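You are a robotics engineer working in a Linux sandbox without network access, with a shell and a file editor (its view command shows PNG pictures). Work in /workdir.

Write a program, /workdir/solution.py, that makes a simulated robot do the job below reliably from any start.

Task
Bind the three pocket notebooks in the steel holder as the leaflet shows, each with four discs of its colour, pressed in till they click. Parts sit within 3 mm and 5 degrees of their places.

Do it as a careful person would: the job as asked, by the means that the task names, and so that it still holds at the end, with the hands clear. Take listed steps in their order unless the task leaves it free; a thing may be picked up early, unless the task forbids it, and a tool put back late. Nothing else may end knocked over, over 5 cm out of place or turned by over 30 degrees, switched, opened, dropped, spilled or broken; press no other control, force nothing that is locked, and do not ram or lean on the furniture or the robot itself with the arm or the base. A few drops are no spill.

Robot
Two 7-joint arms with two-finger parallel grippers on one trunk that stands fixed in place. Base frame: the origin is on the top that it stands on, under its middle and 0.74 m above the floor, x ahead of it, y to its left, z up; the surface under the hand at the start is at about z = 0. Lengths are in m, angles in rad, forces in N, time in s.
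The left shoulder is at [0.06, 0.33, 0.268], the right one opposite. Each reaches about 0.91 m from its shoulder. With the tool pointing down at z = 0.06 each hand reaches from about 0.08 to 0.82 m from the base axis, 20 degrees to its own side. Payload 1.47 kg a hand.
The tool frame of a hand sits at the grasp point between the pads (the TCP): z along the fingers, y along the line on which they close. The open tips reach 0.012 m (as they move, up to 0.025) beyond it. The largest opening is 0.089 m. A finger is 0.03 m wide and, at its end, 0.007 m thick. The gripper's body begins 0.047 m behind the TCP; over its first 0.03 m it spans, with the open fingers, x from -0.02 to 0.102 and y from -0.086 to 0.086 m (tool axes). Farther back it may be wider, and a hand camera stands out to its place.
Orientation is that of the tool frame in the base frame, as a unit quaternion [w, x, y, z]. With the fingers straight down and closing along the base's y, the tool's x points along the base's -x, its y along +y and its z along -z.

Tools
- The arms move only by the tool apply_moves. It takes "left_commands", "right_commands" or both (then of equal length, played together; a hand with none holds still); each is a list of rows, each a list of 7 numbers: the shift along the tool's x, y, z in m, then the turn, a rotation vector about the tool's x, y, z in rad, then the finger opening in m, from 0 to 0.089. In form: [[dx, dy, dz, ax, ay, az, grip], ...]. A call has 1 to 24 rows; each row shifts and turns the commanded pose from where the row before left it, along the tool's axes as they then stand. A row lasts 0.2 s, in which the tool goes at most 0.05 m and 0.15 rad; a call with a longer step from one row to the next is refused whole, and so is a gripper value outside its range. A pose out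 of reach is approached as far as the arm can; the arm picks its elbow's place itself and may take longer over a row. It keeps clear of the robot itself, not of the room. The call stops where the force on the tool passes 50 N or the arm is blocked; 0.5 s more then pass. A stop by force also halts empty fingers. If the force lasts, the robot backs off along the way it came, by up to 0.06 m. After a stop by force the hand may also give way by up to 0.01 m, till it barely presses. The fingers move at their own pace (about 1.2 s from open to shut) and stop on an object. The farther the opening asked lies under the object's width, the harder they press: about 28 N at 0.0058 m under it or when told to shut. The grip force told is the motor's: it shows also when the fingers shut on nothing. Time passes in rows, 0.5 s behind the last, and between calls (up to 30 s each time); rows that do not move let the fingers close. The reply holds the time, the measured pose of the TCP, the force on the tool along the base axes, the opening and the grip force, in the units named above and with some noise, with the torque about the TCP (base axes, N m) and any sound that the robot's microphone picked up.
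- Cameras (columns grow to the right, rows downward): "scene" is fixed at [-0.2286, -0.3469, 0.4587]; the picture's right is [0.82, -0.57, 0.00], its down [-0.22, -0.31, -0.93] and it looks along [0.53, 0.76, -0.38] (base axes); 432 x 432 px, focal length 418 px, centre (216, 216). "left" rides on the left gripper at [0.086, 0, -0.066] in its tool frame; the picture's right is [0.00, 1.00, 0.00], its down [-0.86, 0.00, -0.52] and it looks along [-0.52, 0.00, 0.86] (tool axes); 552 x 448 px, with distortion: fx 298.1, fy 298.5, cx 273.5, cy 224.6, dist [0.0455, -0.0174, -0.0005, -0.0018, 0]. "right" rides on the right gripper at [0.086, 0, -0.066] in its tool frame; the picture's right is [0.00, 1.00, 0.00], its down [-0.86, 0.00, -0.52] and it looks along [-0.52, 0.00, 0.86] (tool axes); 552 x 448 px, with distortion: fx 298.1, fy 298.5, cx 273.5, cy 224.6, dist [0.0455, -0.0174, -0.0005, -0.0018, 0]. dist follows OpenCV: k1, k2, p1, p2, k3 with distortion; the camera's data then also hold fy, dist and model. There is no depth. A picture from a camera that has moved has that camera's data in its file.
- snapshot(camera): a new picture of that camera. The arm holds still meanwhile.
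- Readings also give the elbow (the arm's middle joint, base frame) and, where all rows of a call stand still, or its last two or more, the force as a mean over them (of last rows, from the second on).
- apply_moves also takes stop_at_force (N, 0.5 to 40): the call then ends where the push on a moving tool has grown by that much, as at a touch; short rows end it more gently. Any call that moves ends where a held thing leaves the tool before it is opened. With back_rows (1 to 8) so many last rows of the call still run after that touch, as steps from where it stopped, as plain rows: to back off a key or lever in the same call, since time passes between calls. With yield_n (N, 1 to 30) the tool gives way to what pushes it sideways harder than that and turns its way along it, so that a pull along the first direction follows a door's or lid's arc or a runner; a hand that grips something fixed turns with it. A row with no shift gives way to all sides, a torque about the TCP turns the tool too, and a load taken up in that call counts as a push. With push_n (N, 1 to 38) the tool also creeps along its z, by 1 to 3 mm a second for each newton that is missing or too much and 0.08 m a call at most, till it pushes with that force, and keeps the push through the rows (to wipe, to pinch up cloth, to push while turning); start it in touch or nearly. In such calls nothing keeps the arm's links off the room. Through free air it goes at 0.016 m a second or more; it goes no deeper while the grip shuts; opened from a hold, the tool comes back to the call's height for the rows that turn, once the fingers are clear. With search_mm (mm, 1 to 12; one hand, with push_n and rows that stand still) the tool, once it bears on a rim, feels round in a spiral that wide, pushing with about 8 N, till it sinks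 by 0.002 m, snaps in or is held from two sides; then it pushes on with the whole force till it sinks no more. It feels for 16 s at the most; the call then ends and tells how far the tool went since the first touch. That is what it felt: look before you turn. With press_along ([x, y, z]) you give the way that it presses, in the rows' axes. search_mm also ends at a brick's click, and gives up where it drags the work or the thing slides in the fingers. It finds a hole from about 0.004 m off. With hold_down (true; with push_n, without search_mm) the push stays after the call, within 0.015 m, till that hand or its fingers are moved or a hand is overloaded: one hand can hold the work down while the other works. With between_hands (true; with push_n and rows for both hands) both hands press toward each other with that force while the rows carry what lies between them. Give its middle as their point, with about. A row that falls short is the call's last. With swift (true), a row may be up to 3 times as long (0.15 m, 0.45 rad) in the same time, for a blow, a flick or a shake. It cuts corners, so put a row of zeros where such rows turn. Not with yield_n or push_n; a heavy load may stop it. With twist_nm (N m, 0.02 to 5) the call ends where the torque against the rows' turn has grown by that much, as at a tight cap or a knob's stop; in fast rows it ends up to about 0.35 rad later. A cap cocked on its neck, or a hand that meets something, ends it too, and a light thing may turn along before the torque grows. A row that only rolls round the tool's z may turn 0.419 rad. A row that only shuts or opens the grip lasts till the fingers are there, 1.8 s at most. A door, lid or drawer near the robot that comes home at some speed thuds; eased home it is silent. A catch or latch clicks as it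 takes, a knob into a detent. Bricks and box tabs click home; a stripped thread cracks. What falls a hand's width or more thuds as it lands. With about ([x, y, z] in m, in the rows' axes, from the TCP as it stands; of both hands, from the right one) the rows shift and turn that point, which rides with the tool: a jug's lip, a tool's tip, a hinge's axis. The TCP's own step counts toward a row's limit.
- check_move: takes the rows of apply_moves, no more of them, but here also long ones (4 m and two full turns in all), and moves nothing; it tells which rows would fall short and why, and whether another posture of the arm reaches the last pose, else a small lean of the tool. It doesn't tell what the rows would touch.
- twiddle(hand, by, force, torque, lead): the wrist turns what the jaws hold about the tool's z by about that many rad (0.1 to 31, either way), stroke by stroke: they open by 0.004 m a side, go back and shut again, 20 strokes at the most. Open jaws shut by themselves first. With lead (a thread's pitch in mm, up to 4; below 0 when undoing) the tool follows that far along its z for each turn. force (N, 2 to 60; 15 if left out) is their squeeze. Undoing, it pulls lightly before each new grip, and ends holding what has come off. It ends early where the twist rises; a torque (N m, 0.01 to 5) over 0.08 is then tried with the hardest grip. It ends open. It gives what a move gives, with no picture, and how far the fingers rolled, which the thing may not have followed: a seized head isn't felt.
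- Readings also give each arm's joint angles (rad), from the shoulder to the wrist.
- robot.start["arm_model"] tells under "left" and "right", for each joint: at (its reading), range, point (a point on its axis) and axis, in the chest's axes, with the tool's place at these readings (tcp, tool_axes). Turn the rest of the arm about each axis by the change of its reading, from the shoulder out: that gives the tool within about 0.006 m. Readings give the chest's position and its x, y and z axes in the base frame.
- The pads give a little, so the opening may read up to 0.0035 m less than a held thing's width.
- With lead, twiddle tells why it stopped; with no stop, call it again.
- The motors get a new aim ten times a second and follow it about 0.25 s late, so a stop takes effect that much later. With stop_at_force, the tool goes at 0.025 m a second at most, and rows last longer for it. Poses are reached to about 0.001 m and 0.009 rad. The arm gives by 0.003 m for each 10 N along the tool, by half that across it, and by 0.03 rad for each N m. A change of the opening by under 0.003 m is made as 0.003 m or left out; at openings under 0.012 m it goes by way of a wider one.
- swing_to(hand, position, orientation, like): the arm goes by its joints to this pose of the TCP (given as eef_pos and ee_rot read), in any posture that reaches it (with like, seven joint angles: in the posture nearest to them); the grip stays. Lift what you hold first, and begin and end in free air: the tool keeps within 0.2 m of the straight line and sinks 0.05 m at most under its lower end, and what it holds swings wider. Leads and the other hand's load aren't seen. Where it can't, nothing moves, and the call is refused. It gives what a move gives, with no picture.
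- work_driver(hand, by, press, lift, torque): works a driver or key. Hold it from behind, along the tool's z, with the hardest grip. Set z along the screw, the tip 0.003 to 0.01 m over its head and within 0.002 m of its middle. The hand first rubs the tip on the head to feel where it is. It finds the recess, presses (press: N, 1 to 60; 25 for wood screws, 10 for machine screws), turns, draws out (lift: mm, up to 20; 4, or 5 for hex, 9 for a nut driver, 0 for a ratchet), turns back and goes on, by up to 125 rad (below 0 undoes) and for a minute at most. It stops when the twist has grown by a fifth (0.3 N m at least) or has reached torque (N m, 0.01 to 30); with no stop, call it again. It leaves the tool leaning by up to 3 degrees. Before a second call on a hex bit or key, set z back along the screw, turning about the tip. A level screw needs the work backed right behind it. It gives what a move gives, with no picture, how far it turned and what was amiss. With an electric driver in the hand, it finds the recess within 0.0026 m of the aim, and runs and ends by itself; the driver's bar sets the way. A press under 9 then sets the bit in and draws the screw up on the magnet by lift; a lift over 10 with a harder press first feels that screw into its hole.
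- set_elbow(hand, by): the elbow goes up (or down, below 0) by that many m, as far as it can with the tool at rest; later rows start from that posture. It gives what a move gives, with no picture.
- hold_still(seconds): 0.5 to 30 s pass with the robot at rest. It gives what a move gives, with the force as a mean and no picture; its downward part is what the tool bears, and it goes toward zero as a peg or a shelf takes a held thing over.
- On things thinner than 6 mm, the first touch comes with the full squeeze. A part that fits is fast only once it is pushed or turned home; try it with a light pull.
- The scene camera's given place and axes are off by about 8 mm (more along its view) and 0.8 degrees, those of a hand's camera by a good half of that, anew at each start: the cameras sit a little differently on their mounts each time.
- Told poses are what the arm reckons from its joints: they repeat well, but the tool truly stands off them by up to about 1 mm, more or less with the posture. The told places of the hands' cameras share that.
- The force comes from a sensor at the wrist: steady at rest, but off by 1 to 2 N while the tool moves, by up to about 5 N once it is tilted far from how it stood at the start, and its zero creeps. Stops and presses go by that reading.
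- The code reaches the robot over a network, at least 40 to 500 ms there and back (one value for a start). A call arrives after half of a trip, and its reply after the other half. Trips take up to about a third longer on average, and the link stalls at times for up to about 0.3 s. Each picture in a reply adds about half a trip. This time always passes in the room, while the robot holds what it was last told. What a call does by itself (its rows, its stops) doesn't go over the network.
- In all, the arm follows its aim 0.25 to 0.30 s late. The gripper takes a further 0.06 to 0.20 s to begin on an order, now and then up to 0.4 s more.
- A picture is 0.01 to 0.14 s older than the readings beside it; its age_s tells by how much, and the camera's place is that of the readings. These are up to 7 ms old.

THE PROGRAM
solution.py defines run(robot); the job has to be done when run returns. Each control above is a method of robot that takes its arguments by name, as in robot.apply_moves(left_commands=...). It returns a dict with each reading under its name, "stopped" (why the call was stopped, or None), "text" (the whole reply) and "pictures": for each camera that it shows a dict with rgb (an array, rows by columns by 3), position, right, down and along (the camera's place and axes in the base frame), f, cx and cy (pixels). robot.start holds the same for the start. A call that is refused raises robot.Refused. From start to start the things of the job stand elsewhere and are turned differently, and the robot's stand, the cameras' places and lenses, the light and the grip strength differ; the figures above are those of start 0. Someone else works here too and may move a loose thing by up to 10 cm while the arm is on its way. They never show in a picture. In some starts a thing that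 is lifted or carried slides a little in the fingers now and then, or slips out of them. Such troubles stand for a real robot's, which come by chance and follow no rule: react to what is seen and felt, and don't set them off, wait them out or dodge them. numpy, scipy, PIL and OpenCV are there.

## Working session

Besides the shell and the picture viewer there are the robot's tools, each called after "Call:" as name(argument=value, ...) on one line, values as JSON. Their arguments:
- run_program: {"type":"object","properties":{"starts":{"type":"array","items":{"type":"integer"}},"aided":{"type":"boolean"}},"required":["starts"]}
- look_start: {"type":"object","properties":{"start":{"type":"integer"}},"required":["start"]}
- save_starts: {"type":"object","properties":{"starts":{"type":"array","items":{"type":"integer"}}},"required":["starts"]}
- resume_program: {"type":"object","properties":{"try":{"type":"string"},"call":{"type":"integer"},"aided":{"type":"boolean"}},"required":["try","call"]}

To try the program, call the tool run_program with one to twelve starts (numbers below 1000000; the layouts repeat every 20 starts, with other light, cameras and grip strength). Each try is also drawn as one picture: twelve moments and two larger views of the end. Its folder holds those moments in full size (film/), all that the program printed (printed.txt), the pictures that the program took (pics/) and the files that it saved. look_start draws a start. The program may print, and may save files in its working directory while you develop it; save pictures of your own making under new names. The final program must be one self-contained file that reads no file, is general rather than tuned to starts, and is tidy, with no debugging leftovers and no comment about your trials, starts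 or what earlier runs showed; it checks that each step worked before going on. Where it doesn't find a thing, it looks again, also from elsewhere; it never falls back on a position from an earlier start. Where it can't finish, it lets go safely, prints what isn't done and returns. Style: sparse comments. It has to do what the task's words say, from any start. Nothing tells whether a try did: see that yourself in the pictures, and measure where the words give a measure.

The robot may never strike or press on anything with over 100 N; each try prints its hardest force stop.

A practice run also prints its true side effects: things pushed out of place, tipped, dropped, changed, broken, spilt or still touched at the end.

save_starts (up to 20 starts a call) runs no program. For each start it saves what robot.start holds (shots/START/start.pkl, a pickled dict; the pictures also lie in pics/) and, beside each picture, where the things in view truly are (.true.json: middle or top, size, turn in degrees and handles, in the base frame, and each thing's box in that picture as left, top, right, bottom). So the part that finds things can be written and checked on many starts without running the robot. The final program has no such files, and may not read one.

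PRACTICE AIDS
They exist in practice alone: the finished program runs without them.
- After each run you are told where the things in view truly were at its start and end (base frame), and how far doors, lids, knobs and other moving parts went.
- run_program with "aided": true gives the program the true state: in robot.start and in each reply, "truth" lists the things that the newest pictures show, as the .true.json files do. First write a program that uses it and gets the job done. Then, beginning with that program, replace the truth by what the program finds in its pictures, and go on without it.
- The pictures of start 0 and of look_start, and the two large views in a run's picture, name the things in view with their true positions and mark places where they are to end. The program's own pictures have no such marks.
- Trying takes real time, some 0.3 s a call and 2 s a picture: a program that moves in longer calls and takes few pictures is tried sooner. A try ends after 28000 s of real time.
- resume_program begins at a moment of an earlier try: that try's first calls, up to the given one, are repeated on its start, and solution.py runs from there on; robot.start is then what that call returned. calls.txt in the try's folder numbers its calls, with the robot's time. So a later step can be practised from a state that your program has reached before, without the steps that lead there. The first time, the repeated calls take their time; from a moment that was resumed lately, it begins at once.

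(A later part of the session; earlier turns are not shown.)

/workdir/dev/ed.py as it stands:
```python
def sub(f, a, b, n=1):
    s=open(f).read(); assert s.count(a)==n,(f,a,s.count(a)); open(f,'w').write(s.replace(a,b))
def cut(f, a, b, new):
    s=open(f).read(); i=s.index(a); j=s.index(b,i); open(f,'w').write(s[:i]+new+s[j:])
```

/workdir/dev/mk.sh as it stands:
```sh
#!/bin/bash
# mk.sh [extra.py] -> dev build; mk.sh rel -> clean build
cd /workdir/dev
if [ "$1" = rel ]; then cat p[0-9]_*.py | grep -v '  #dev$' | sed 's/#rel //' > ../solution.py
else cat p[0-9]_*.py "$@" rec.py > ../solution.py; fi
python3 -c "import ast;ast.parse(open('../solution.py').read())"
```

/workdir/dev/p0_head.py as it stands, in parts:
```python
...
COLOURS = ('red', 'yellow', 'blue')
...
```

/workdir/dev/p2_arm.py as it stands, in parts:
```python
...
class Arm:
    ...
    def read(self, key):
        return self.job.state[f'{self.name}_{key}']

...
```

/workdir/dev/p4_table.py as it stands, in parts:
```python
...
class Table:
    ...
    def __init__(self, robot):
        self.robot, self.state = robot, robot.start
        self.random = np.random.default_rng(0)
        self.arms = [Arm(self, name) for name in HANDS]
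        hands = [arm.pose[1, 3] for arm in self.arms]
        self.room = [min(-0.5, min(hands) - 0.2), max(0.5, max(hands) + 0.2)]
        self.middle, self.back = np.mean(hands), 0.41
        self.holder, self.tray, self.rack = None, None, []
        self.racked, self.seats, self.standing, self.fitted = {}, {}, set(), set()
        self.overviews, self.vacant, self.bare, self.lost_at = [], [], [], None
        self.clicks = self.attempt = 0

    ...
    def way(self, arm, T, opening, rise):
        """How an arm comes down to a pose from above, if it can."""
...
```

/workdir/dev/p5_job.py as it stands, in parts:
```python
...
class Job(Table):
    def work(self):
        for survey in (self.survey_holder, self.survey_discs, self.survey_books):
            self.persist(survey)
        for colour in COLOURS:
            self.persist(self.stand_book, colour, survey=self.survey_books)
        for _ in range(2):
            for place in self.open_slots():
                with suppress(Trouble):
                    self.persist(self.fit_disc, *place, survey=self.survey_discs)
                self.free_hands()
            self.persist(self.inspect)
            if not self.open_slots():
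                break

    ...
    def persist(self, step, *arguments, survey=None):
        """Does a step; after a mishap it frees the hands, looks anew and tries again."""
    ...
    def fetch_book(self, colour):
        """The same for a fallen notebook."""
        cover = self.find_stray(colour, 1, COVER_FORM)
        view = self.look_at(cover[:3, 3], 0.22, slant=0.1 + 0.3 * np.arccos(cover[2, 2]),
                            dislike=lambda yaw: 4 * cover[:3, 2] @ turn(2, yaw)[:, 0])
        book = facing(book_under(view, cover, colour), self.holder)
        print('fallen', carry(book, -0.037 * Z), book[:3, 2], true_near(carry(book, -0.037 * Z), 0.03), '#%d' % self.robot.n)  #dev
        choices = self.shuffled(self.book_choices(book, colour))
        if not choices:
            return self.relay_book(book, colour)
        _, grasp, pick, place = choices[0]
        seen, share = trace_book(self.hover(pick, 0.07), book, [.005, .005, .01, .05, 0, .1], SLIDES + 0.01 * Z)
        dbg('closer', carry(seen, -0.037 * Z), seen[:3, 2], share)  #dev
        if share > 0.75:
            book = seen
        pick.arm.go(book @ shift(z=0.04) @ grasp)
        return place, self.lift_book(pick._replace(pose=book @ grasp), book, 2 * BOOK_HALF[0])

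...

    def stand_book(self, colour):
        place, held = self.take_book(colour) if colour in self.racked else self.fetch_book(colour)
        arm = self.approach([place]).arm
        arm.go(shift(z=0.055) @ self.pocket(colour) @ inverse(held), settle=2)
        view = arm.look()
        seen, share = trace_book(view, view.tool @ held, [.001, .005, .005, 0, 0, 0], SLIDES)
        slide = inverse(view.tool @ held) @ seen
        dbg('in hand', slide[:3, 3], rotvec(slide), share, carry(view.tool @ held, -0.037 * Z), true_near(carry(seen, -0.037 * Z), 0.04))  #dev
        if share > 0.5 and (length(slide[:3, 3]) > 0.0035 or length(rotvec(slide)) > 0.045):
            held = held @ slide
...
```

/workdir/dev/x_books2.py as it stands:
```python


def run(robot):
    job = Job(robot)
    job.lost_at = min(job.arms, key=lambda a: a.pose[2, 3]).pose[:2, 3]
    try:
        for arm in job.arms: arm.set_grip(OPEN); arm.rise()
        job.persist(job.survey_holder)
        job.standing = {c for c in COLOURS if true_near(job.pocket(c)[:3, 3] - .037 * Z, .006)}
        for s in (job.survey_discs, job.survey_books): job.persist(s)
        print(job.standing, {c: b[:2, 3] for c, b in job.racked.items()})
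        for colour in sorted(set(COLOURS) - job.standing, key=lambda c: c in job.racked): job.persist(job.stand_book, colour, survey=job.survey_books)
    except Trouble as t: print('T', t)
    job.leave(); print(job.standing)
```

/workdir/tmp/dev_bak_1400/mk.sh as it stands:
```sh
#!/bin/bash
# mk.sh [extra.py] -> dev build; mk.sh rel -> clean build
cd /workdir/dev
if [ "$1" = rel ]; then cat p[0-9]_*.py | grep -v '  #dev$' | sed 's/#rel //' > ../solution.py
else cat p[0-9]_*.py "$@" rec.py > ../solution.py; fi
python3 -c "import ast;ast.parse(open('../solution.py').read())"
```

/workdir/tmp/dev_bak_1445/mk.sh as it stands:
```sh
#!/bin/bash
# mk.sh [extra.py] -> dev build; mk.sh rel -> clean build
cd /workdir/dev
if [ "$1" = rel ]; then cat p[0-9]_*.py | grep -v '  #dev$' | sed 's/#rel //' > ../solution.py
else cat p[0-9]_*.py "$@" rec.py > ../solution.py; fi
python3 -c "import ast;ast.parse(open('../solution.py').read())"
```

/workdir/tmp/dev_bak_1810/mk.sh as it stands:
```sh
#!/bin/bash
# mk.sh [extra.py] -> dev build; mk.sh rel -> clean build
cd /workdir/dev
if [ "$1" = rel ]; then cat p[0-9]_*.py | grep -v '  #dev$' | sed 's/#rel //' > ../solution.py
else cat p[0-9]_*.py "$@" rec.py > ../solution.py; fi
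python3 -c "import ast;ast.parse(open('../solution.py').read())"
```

```bash
cd /workdir/runs; sed -n 30,110p 051_start1/trace.txt | cut -c1-200; cat ../dev/pic.py; cat ../dev/off.py; cat ../dev/mont.py
```

```text
  #18 swing l t35 0  [0.3365, 0.5755, 0.1884] F [-0.1, -0.1, -0.3] op 0.0275 0.1 q [-0.74, -0.29, 0.01, 2.45, 0.01, 0.98, 1.33] dq 0.05 
  #19 check_move every row is in reach
  #20 apply l t37 5  [0.3363, 0.5755, 0.1259] F [0.0, 0.0, -0.3] op 0.0275 0.0  
  #21 snapshot left
    racked [-0.0013  0.      0.    ] -0.0032838882727918017 1.0
  #22 apply l t41 13 {'stop_at_force': 4} [0.3352, 0.575, 0.0783] F [-0.1, -0.1, -0.2] op 0.0275 0.0  
  #23 apply l t43 2  [0.3351, 0.575, 0.0781] F [0.0, 0.0, -0.2] op 0.0109 28.0  
  #24 apply l t44 4  [0.3354, 0.5749, 0.098] F [0.2, -0.2, -0.9] op 0.0109 27.9  
  #25 apply l t46 7  [0.3365, 0.5763, 0.1847] F [0.2, -0.1, -0.4] op 0.0131 0.0  
  #26 apply l t48 2  [0.3365, 0.5763, 0.1845] F [0.2, -0.1, -0.4] op 0.0282 0.0  
setback: DROP
   at stand_book ('red',) #26 [('pock', [0.31, 0.563, 0.038], -62.0, 72)]
  #27 swing l t50 0  [0.3095, 0.5651, 0.3158] F [0.3, -0.1, -0.4] op 0.0282 0.0 q [-0.72, -0.52, 0.07, 2.3, -0.16, 1.31, 1.35] dq 0.01 
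  #28 apply l t52 2  [0.3096, 0.5652, 0.3155] F [0.3, 0.0, -0.5] op 0.089 0.0  
  #29 snapshot left
    fits [1.   1.   1.   0.76 0.76]
    books [array([0.3921, 0.6047]), array([0.2657, 0.5373])]
  #30 swing l t54 0  [0.2286, 0.5456, 0.3153] F [0.2, -0.1, 0.0] op 0.089 0.0 q [-0.74, -0.79, -0.01, 2.47, -0.19, 1.4, 1.25] dq 0.01 
  #31 snapshot left
    fits [1.   1.   1.   1.   0.73]
    books [array([0.3921, 0.6047]), array([0.2657, 0.5373])]
  #32 swing l t58 0  [0.3489, 0.6951, 0.3157] F [0.0, -0.3, -0.1] op 0.089 0.0 q [-0.75, -0.12, -0.06, 1.95, -0.2, 1.24, 1.21] dq 0.02 
  #33 snapshot left
    fits [1.   1.   1.   1.   0.83 0.83 0.77 0.77]
    books [array([0.3921, 0.6047]), array([0.2657, 0.5373])]
  #34 swing l t61 0  [0.3866, 0.5437, 0.316] F [0.1, -0.3, -0.5] op 0.089 0.0 q [-0.5, -0.38, 0.01, 2.2, -0.18, 1.24, 1.14] dq 0.00 
  #35 snapshot left
    fits [1. 1. 1. 1.]
    books [array([0.3921, 0.6047]), array([0.2657, 0.5373])]
  #36 swing l t64 0  [0.2276, 0.6766, 0.3164] F [0.0, -0.5, 0.1] op 0.089 0.2 q [-0.98, -0.42, -0.04, 2.24, -0.19, 1.22, 1.0] dq 0.02 
  #37 snapshot left
    fits [1. 1. 1. 1.]
    books [array([0.3921, 0.6047]), array([0.2657, 0.5373])]
  #38 swing l t68 0  [0.1956, 0.352, 0.3164] F [-0.2, -0.3, -0.1] op 0.089 0.0 q [0.02, -1.39, 0.04, 2.66, -0.11, 1.73, 0.79] dq 0.02 
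  #39 snapshot left
    fits []
    books [array([0.3921, 0.6047]), array([0.2657, 0.5373])]
  #40 swing l t70 0  [0.3056, 0.1246, 0.3158] F [-0.3, 0.4, -0.3] op 0.089 0.0 q [0.68, -0.67, 0.09, 2.42, -0.09, 1.25, 0.77] dq 0.03 
  #41 snapshot left
    fits []
    books [array([0.3921, 0.6047]), array([0.2657, 0.5373])]
  #42 swing l t75 0  [0.3623, 0.5841, 0.2445] F [0.1, 0.2, -0.4] op 0.089 0.0 q [-0.47, -0.06, -0.18, 2.03, -0.08, 1.41, -0.24] dq 0.03 
  #43 snapshot left
    votes [0. 1. 0. 0. 0. 1.]
  #44 swing l t80 0  [0.2959, 0.557, 0.2441] F [-0.2, 0.0, -0.2] op 0.089 0.0 q [-0.84, -0.7, 0.02, 2.66, 0.14, 0.96, 2.64] dq 0.03 
  #45 snapshot left
    votes [0. 1. 0. 0. 1. 1.]
  #46 swing l t82 0  [0.296, 0.5569, 0.2442] F [-0.1, -0.1, -0.2] op 0.089 0.1 q [-0.84, -0.7, 0.02, 2.66, 0.14, 0.96, 2.64] dq 0.03 
  #47 snapshot left
    votes [0. 1. 0. 0. 1. 1.]
  #48 swing l t86 0  [0.3549, 0.5963, 0.2444] F [0.2, 0.1, -0.4] op 0.089 0.0 q [-0.7, -0.04, -0.04, 2.01, 0.0, 1.43, 0.04] dq 0.04 
  #49 snapshot left
    votes [0. 1. 0. 0. 1. 1.]
  #50 swing l t89 0  [0.1104, 0.6249, 0.3283] F [0.4, -0.1, -0.3] op 0.089 0.0 q [-1.35, -0.62, -0.03, 2.3, -0.02, 1.45, 0.02] dq 0.05 
  #51 swing r t91 0  [0.5196, -0.0776, 0.3195] F [0.7, -0.2, 0.0] op 0.089 0.0 q [0.42, 0.07, 0.09, 1.72, -0.02, 1.25, 0.02] dq 0.08 
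  #52 swing r t93 0  [0.3199, 0.3309, 0.1869] F [-0.1, -0.3, 0.0] op 0.089 0.0 q [1.17, 0.74, 0.04, 1.15, -0.04, 1.05, 0.04] dq 0.02 
  #53 snapshot right
  #54 swing r t96 0  [0.3551, 0.3307, 0.1868] F [0.3, -0.2, 0.3] op 0.089 0.0 q [1.06, 0.92, 0.09, 0.83, 0.08, 1.26, -0.87] dq 0.04 
  #55 snapshot right
    calibrated right 0.9295302013422819 [ 0.0026 -0.0016 -0.0001  0.0027  0.0063  0.0055] [0.3369 0.376  0.    ] 0.0015583243742167147
  #56 swing r t100 0  [0.5345, -0.0731, 0.334] F [-0.2, -0.5, -0.2] op 0.089 0.1 q [0.46, 0.16, 0.02, 1.56, 0.05, 1.36, -0.44] dq 0.03 
  #57 swing r t102 0  [0.3533, -0.3889, 0.3287] F [0.1, -0.1, 0.2] op 0.089 0.1 q [-0.19, -0.61, -0.0, 2.3, -0.0, 1.46, 0.0] dq 0.01 
  #58 swing l t104 0  [0.3142, 0.5536, 0.3148] F [0.0, 0.5, -0.3] op 0.089 0.1 q [-0.79, -0.65, 0.06, 2.42, 0.03, 1.18, 0.04] dq 0.01 
  #59 snapshot left
  #60 swing l t106 0  [0.3119, 0.5695, 0.2727] F [0.2, 0.3, -0.4] op 0.089 0.1 q [-0.8, -0.4, 0.03, 2.3, 0.01, 1.3, 0.01] dq 0.01 
  #61 snapshot left
  #62 swing l t109 0  [0.3034, 0.5251, 0.2721] F [0.1, 0.0, -0.4] op 0.089 0.0 q [-0.57, -0.59, -0.06, 2.44, -0.09, 1.27, -1.77] dq 0.03 
  #63 snapshot left
  #64 swing l t115 0  [0.268, 0.5597, 0.272] F [0.0, -0.2, -0.5] op 0.089 0.0 q [-0.93, -0.6, 0.04, 2.45, 0.08, 1.27, 1.84] dq 0.01 
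  #65 snapshot left
  #66 swing l t117 0  [0.2679, 0.5397, 0.2726] F [-0.2, 0.1, -0.5] op 0.089 0.0 q [-0.86, -0.68, 0.04, 2.51, 0.04, 1.26, 2.7] dq 0.01 
  #67 snapshot left
stray red [0.3125 0.563  0.0425] tilt 24 share 0.93 [('pock', [0.31, 0.563, 0.038], -62.0, 72)]
    bare 0.44560868977540724 0.44560868977540724
  #68 swing l t123 0  [0.2831, 0.5509, 0.1843] F [-0.1, 0.1, -0.2] op 0.089 0.0 q [-0.77, -0.55, -0.03, 2.69, 0.02, 0.94, -0.41] dq 0.01 
  #69 snapshot left
    notched [np.float64(-0.04770800758808658), np.float64(0.84935877014607)]
fallen [0.3106 0.5619 0.0375] [-0.8158 -0.4161  0.4017] [('pock', [0.31, 0.563, 0.038], -62.0, 72)] #69
setback: no hand gets at the fallen red notebook
   at stand_book ('red',) #69 [('pock', [0.31, 0.563, 0.038], -62.0, 72)]
  #70 swing l t125 0  [0.2676, 0.5842, 0.316] F [-0.1, 0.0, -0.5] op 0.089 0.0 q [-0.88, -0.67, -0.05, 2.42, 0.07, 1.22, -0.55] dq 0.01 
# pic.py run call... -> file names of the snapshots taken at (or last before) those calls
import sys,pickle,glob,os
d='/workdir/runs/'+sys.argv[1]; log=pickle.load(open(d+'/log.pkl','rb'))
files=sorted((f for f in glob.glob(d+'/pics/*.png') if '/000_' not in f),key=lambda f:int(os.path.basename(f).split('_')[0]))
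ns=[n for n,l in enumerate(log) if l[0]=='snapshot']; files=files[-len(ns):]
print(' '.join(files[max(i for i,n in enumerate(ns) if n<=int(c))] for c in sys.argv[2:]))
import os,glob,json,pickle,time,sys
D=os.path.dirname(os.path.abspath(__file__))+'/'
exec(''.join(open(f).read() for f in sorted(glob.glob(D+'p[0-9]_*.py'))))
np.set_printoptions(precision=4,suppress=True,linewidth=190)
def dbg(*a): print('   ',*a)
class FakeArm:
    mount=Arm.mount
    def __init__(s,n): s.name=n; s.mounts=[]; s.camera_error=np.zeros(6)
    def read(s,k): return s.st[f'{s.name}_{k}']
    pose=Arm.pose
def load_run(d,keep=lambda n,st,p:True):
    """views of a run, in order, with .n (call), .rgb, .st (last reading), .truth"""
    log=pickle.load(open(d+'/log.pkl','rb')); arms={h:FakeArm(h) for h in HANDS}; st=log[0][2]; out=[]
    files=sorted((f for f in glob.glob(d+'/pics/*.png') if '/000_' not in f),key=lambda f:int(os.path.basename(f).split('_')[0]))
    files=files[-sum(l[0]=='snapshot' for l in log):]
    for n,(name,k,r) in enumerate(log):
        if isinstance(r,dict) and 'clock' in r: st=r
        if name=='snapshot':
            f=files.pop(0)
            if k['camera']=='scene': continue
            a=arms[k['camera']]; a.st=st; p=dict(r['pictures'][k['camera']]); p['rgb']=cv2.imread(f)[:,:,::-1].copy()
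            a.mounts.append(inverse(a.pose)@frame(p['position'],np.array([p['right'],p['down'],p['along']]).T))
            if not keep(n,a.read('opening'),p): continue
            v=View(p,a); v.rgb=p['rgb']; v.n=n; v.st=st; v.file=f; v.truth=r.get('truth'); out.append(v)
    return out,arms,log
def draw(v,items,sc=2,mask=True):
    im=cv2.resize(v.rgb[:,:,::-1],None,fx=sc,fy=sc,interpolation=cv2.INTER_CUBIC)
    if mask:
        c,_=cv2.findContours(cv2.resize(v.free,None,fx=sc,fy=sc).round().astype(np.uint8),cv2.RETR_LIST,cv2.CHAIN_APPROX_SIMPLE); cv2.drawContours(im,c,-1,(255,0,255),1)
    for P in items:
        for u in v.project(P): cv2.circle(im,tuple(int(x) for x in ((u+.5)*sc-.5).round()),1,(0,255,0),-1)
    return im
import re
def load_cal(d,*k):
    vs,arms,log=load_run(d,*k); fing=list(HANDS); holder=None
    for l in open(d+'/trace.txt'):
        b=re.findall(r'\[(.*?)\]',l)
        if l.startswith('    fingers') and fing: arms[fing.pop(0)].camera_error=np.array(b[0].split(),float)
        if l.startswith('    calibrated'):
            arms[l.split()[1]].camera_error=np.array(b[0].split(),float); holder=frame(np.array(b[1].split(),float),turn(2,float(l.split()[-1])))
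    for v in vs: v.hide()
    return vs,arms,log,holder
import sys,cv2,numpy as np
# usage: mont.py out cols scale files...
out,cols,sc=sys.argv[1],int(sys.argv[2]),float(sys.argv[3])
ims=[]
for f in sys.argv[4:]:
    crop=None
    if ':' in f: f,c=f.split(':'); crop=c
    im=cv2.imread(f)
    if crop=='r': im=im[::-1,::-1]
    elif crop: x0,y0,x1,y1=map(int,crop.split(',')); im=im[y0:y1,x0:x1]
    im=cv2.resize(im,None,fx=sc,fy=sc,interpolation=cv2.INTER_CUBIC if sc>1 else cv2.INTER_AREA)
    cv2.putText(im,f.split('/')[-1][:-4],(3,14),0,.45,(0,255,255),1)
    ims.append(im)
h=max(i.shape[0] for i in ims);w=max(i.shape[1] for i in ims)
ims=[cv2.copyMakeBorder(i,0,h-i.shape[0],0,w-i.shape[1],0) for i in ims]
while len(ims)%cols: ims.append(np.zeros_like(ims[0]))
cv2.imwrite(out,np.vstack([np.hstack(ims[i:i+cols]) for i in range(0,len(ims),cols)]))
```

```bash
cd /workdir/dev; python3 mont.py /workdir/tmp/m.png 3 1 $(python3 pic.py 051_start1 43 45 63 65 67 69)
```

```text
(no output)
```

View /workdir/tmp/m.png

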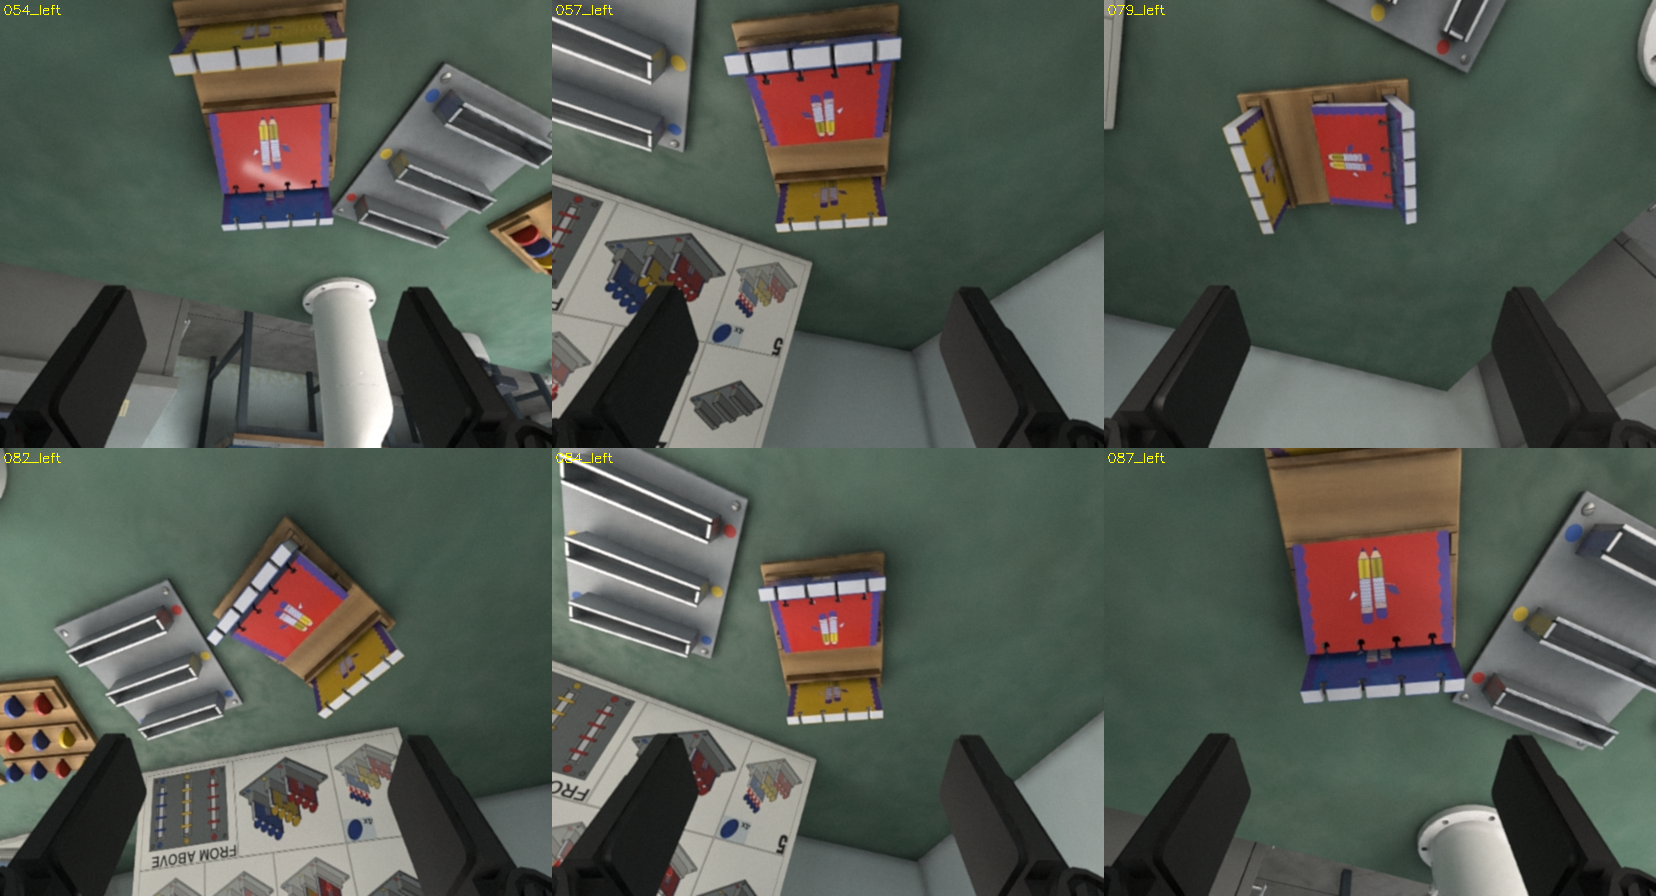

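```bash
cd /workdir/dev; cat > /tmp/e.py <<'E'
exec(open('/workdir/dev/ed.py').read())
sub('p5_job.py','''        for colour in COLOURS:
            self.persist(self.stand_book, colour, survey=self.survey_books)
''','''        for _ in COLOURS:
            self.persist(self.stand_book, survey=self.survey_books)
''')
sub('p5_job.py','''        """The same for a fallen notebook."""
''','''        """The same for a fallen notebook. If this fails the others go first, since they may be in the way."""
        self.queue.sort(key=lambda other: other == colour)
''')
sub('p5_job.py','''    def stand_book(self, colour):
''','''    def stand_book(self):
        colour = next(colour for colour in self.queue if colour not in self.standing)
''')
sub('p4_table.py','''        self.holder, self.tray, self.rack = None, None, []
''','''        self.holder, self.tray, self.rack, self.queue = None, None, [], list(COLOURS)
''')
sub('x_dropb2.py','''        for colour in COLOURS:
            budget[colour] = 1
            job.persist(job.stand_book, colour, survey=job.survey_books)''','''        for colour in COLOURS: budget[colour] = 1
        for colour in COLOURS:
            job.persist(job.stand_book, survey=job.survey_books)''')
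sub('x_books2.py','''        for colour in sorted(set(COLOURS) - job.standing, key=lambda c: c in job.racked): job.persist(job.stand_book, colour, survey=job.survey_books)''','''        job.queue.sort(key=lambda c: c in job.racked)
        for colour in set(COLOURS) - job.standing: job.persist(job.stand_book, survey=job.survey_books)''')
E
python3 /tmp/e.py; ./mk.sh x_books2.py; grep -n 'bare\|stray' ../runs/051_start6/trace.txt | head; python3 mont.py /workdir/tmp/m.png 3 1 $(python3 pic.py 051_start6 69 100 104 106 108 110)
```

```text
153:stray yellow [0.4347 0.2711 0.0244] tilt 21 share 0.96 [('pock', [0.432, 0.27, 0.019], -84.0, 112)]
154:    bare 0.4696595713851034 0.39657717846038065
211:stray yellow [0.4344 0.2708 0.0247] tilt 22 share 0.95 [('pock', [0.432, 0.27, 0.019], -84.0, 112)]
212:    bare 0.4696595713851034 0.39657717846038065
269:stray yellow [0.4346 0.2709 0.0243] tilt 22 share 0.93 [('pock', [0.432, 0.27, 0.019], -84.0, 112)]
270:    bare 0.4696595713851034 0.39657717846038065
327:stray yellow [0.4342 0.2711 0.0248] tilt 22 share 0.94 [('pock', [0.432, 0.27, 0.019], -84.0, 112)]
328:    bare 0.4696595713851034 0.39657717846038065
385:stray yellow [0.4346 0.2709 0.0249] tilt 21 share 0.94 [('pock', [0.432, 0.27, 0.019], -84.0, 112)]
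386:    bare 0.4696595713851034 0.39657717846038065
```

View /workdir/tmp/m.png

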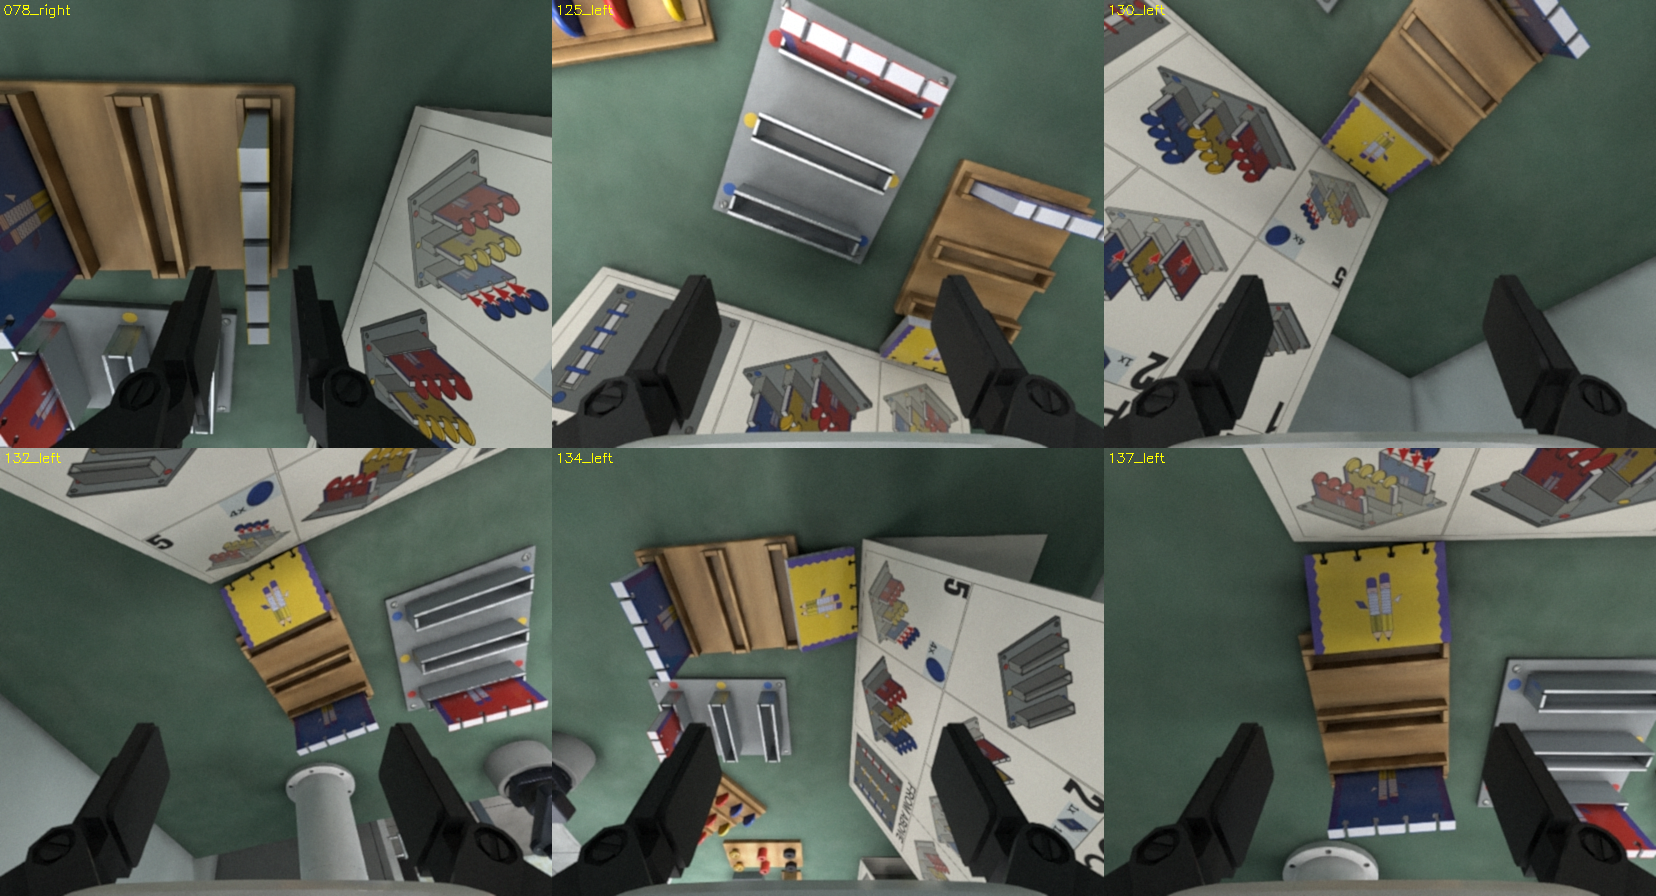

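Call:
resume_program(try="051_start1", call=26, aided=true)

```text
start 1: the program ran to its end; ended at 389 s after 216 calls; force stops 0; side effects: none; picture: runs/052_start1/film.png
truly, at the start (base frame, m): pocket notebook middle [0.335, 0.575, 0.049], turned -62.0 degrees; pocket notebook middle [0.393, 0.606, 0.049], turned -62.0 degrees; pocket notebook middle [0.278, 0.545, 0.049], turned -62.0 degrees; binding disc middle [0.316, 0.223, 0.026], turned -106.0 degrees; binding disc middle [0.286, 0.113, 0.026], turned -106.0 degrees; binding disc middle [0.356, 0.133, 0.026], turned -106.0 degrees; binding disc middle [0.425, 0.153, 0.026], turned -106.0 degrees; binding disc middle [0.296, 0.15, 0.026], turned -106.0 degrees; binding disc middle [0.376, 0.206, 0.026], turned -106.0 degrees; binding disc middle [0.345, 0.096, 0.026], turned -106.0 degrees; binding disc middle [0.436, 0.189, 0.026], turned -106.0 degrees; binding disc middle [0.306, 0.186, 0.026], turned -106.0 degrees; binding disc middle [0.366, 0.17, 0.026], turned -106.0 degrees; binding disc middle [0.415, 0.116, 0.026], turned -106.0 degrees; binding disc middle [0.405, 0.08, 0.026], turned -106.0 degrees; thumb nut middle [0.407, -0.01, 0.017], turned 90.0 degrees
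truly, at the end (base frame, m): pocket notebook middle [0.272, 0.374, 0.045], turned -90.0 degrees; pocket notebook middle [0.337, 0.376, 0.045], turned -90.0 degrees; pocket notebook middle [0.402, 0.374, 0.045], turned -90.0 degrees; binding disc middle [0.316, 0.223, 0.026], turned -106.0 degrees; binding disc middle [0.286, 0.113, 0.026], turned -106.0 degrees; binding disc middle [0.356, 0.133, 0.026], turned -106.0 degrees; binding disc middle [0.425, 0.153, 0.026], turned -106.0 degrees; binding disc middle [0.296, 0.15, 0.026], turned -106.0 degrees; binding disc middle [0.376, 0.206, 0.026], turned -106.0 degrees; binding disc middle [0.345, 0.096, 0.026], turned -106.0 degrees; binding disc middle [0.436, 0.189, 0.026], turned -106.0 degrees; binding disc middle [0.306, 0.186, 0.026], turned -106.0 degrees; binding disc middle [0.366, 0.17, 0.026], turned -106.0 degrees; binding disc middle [0.415, 0.116, 0.026], turned -106.0 degrees; binding disc middle [0.405, 0.08, 0.026], turned -106.0 degrees; short punch pin middle [0.402, -0.257, 0.03], turned -90.0 degrees
set() {'yellow': array([0.3934, 0.6057]), 'blue': array([0.2668, 0.5383])}
stray red [0.3125 0.563  0.0421] tilt 23 share 0.88 [('pock', [0.31, 0.563, 0.038], -62.0, 72)]
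fallen [0.3106 0.5619 0.037 ] [-0.814  -0.4256  0.3953] [('pock', [0.31, 0.563, 0.038], -62.0, 72)] #60
setback: no hand gets at the fallen red notebook
slid blue [1.5 1.3 4.4] 0.0
stray red [0.2979 0.5546 0.0384] tilt 3 share 0.89 [('pock', [0.297, 0.555, 0.032], -62.0, 90)]
fallen [0.2976 0.5545 0.0329] [-0.8727 -0.4865  0.0414] [('pock', [0.297, 0.555, 0.032], -62.0, 90)] #162
relay 11 left 0.089 0.71 [ 0.1242 -0.3033 -0.9448]
passed right True
{'red', 'blue', 'yellow'}
```

```bash
cd /workdir/dev; ./mk.sh x_dropb2.py
```

```text
(no output)
```

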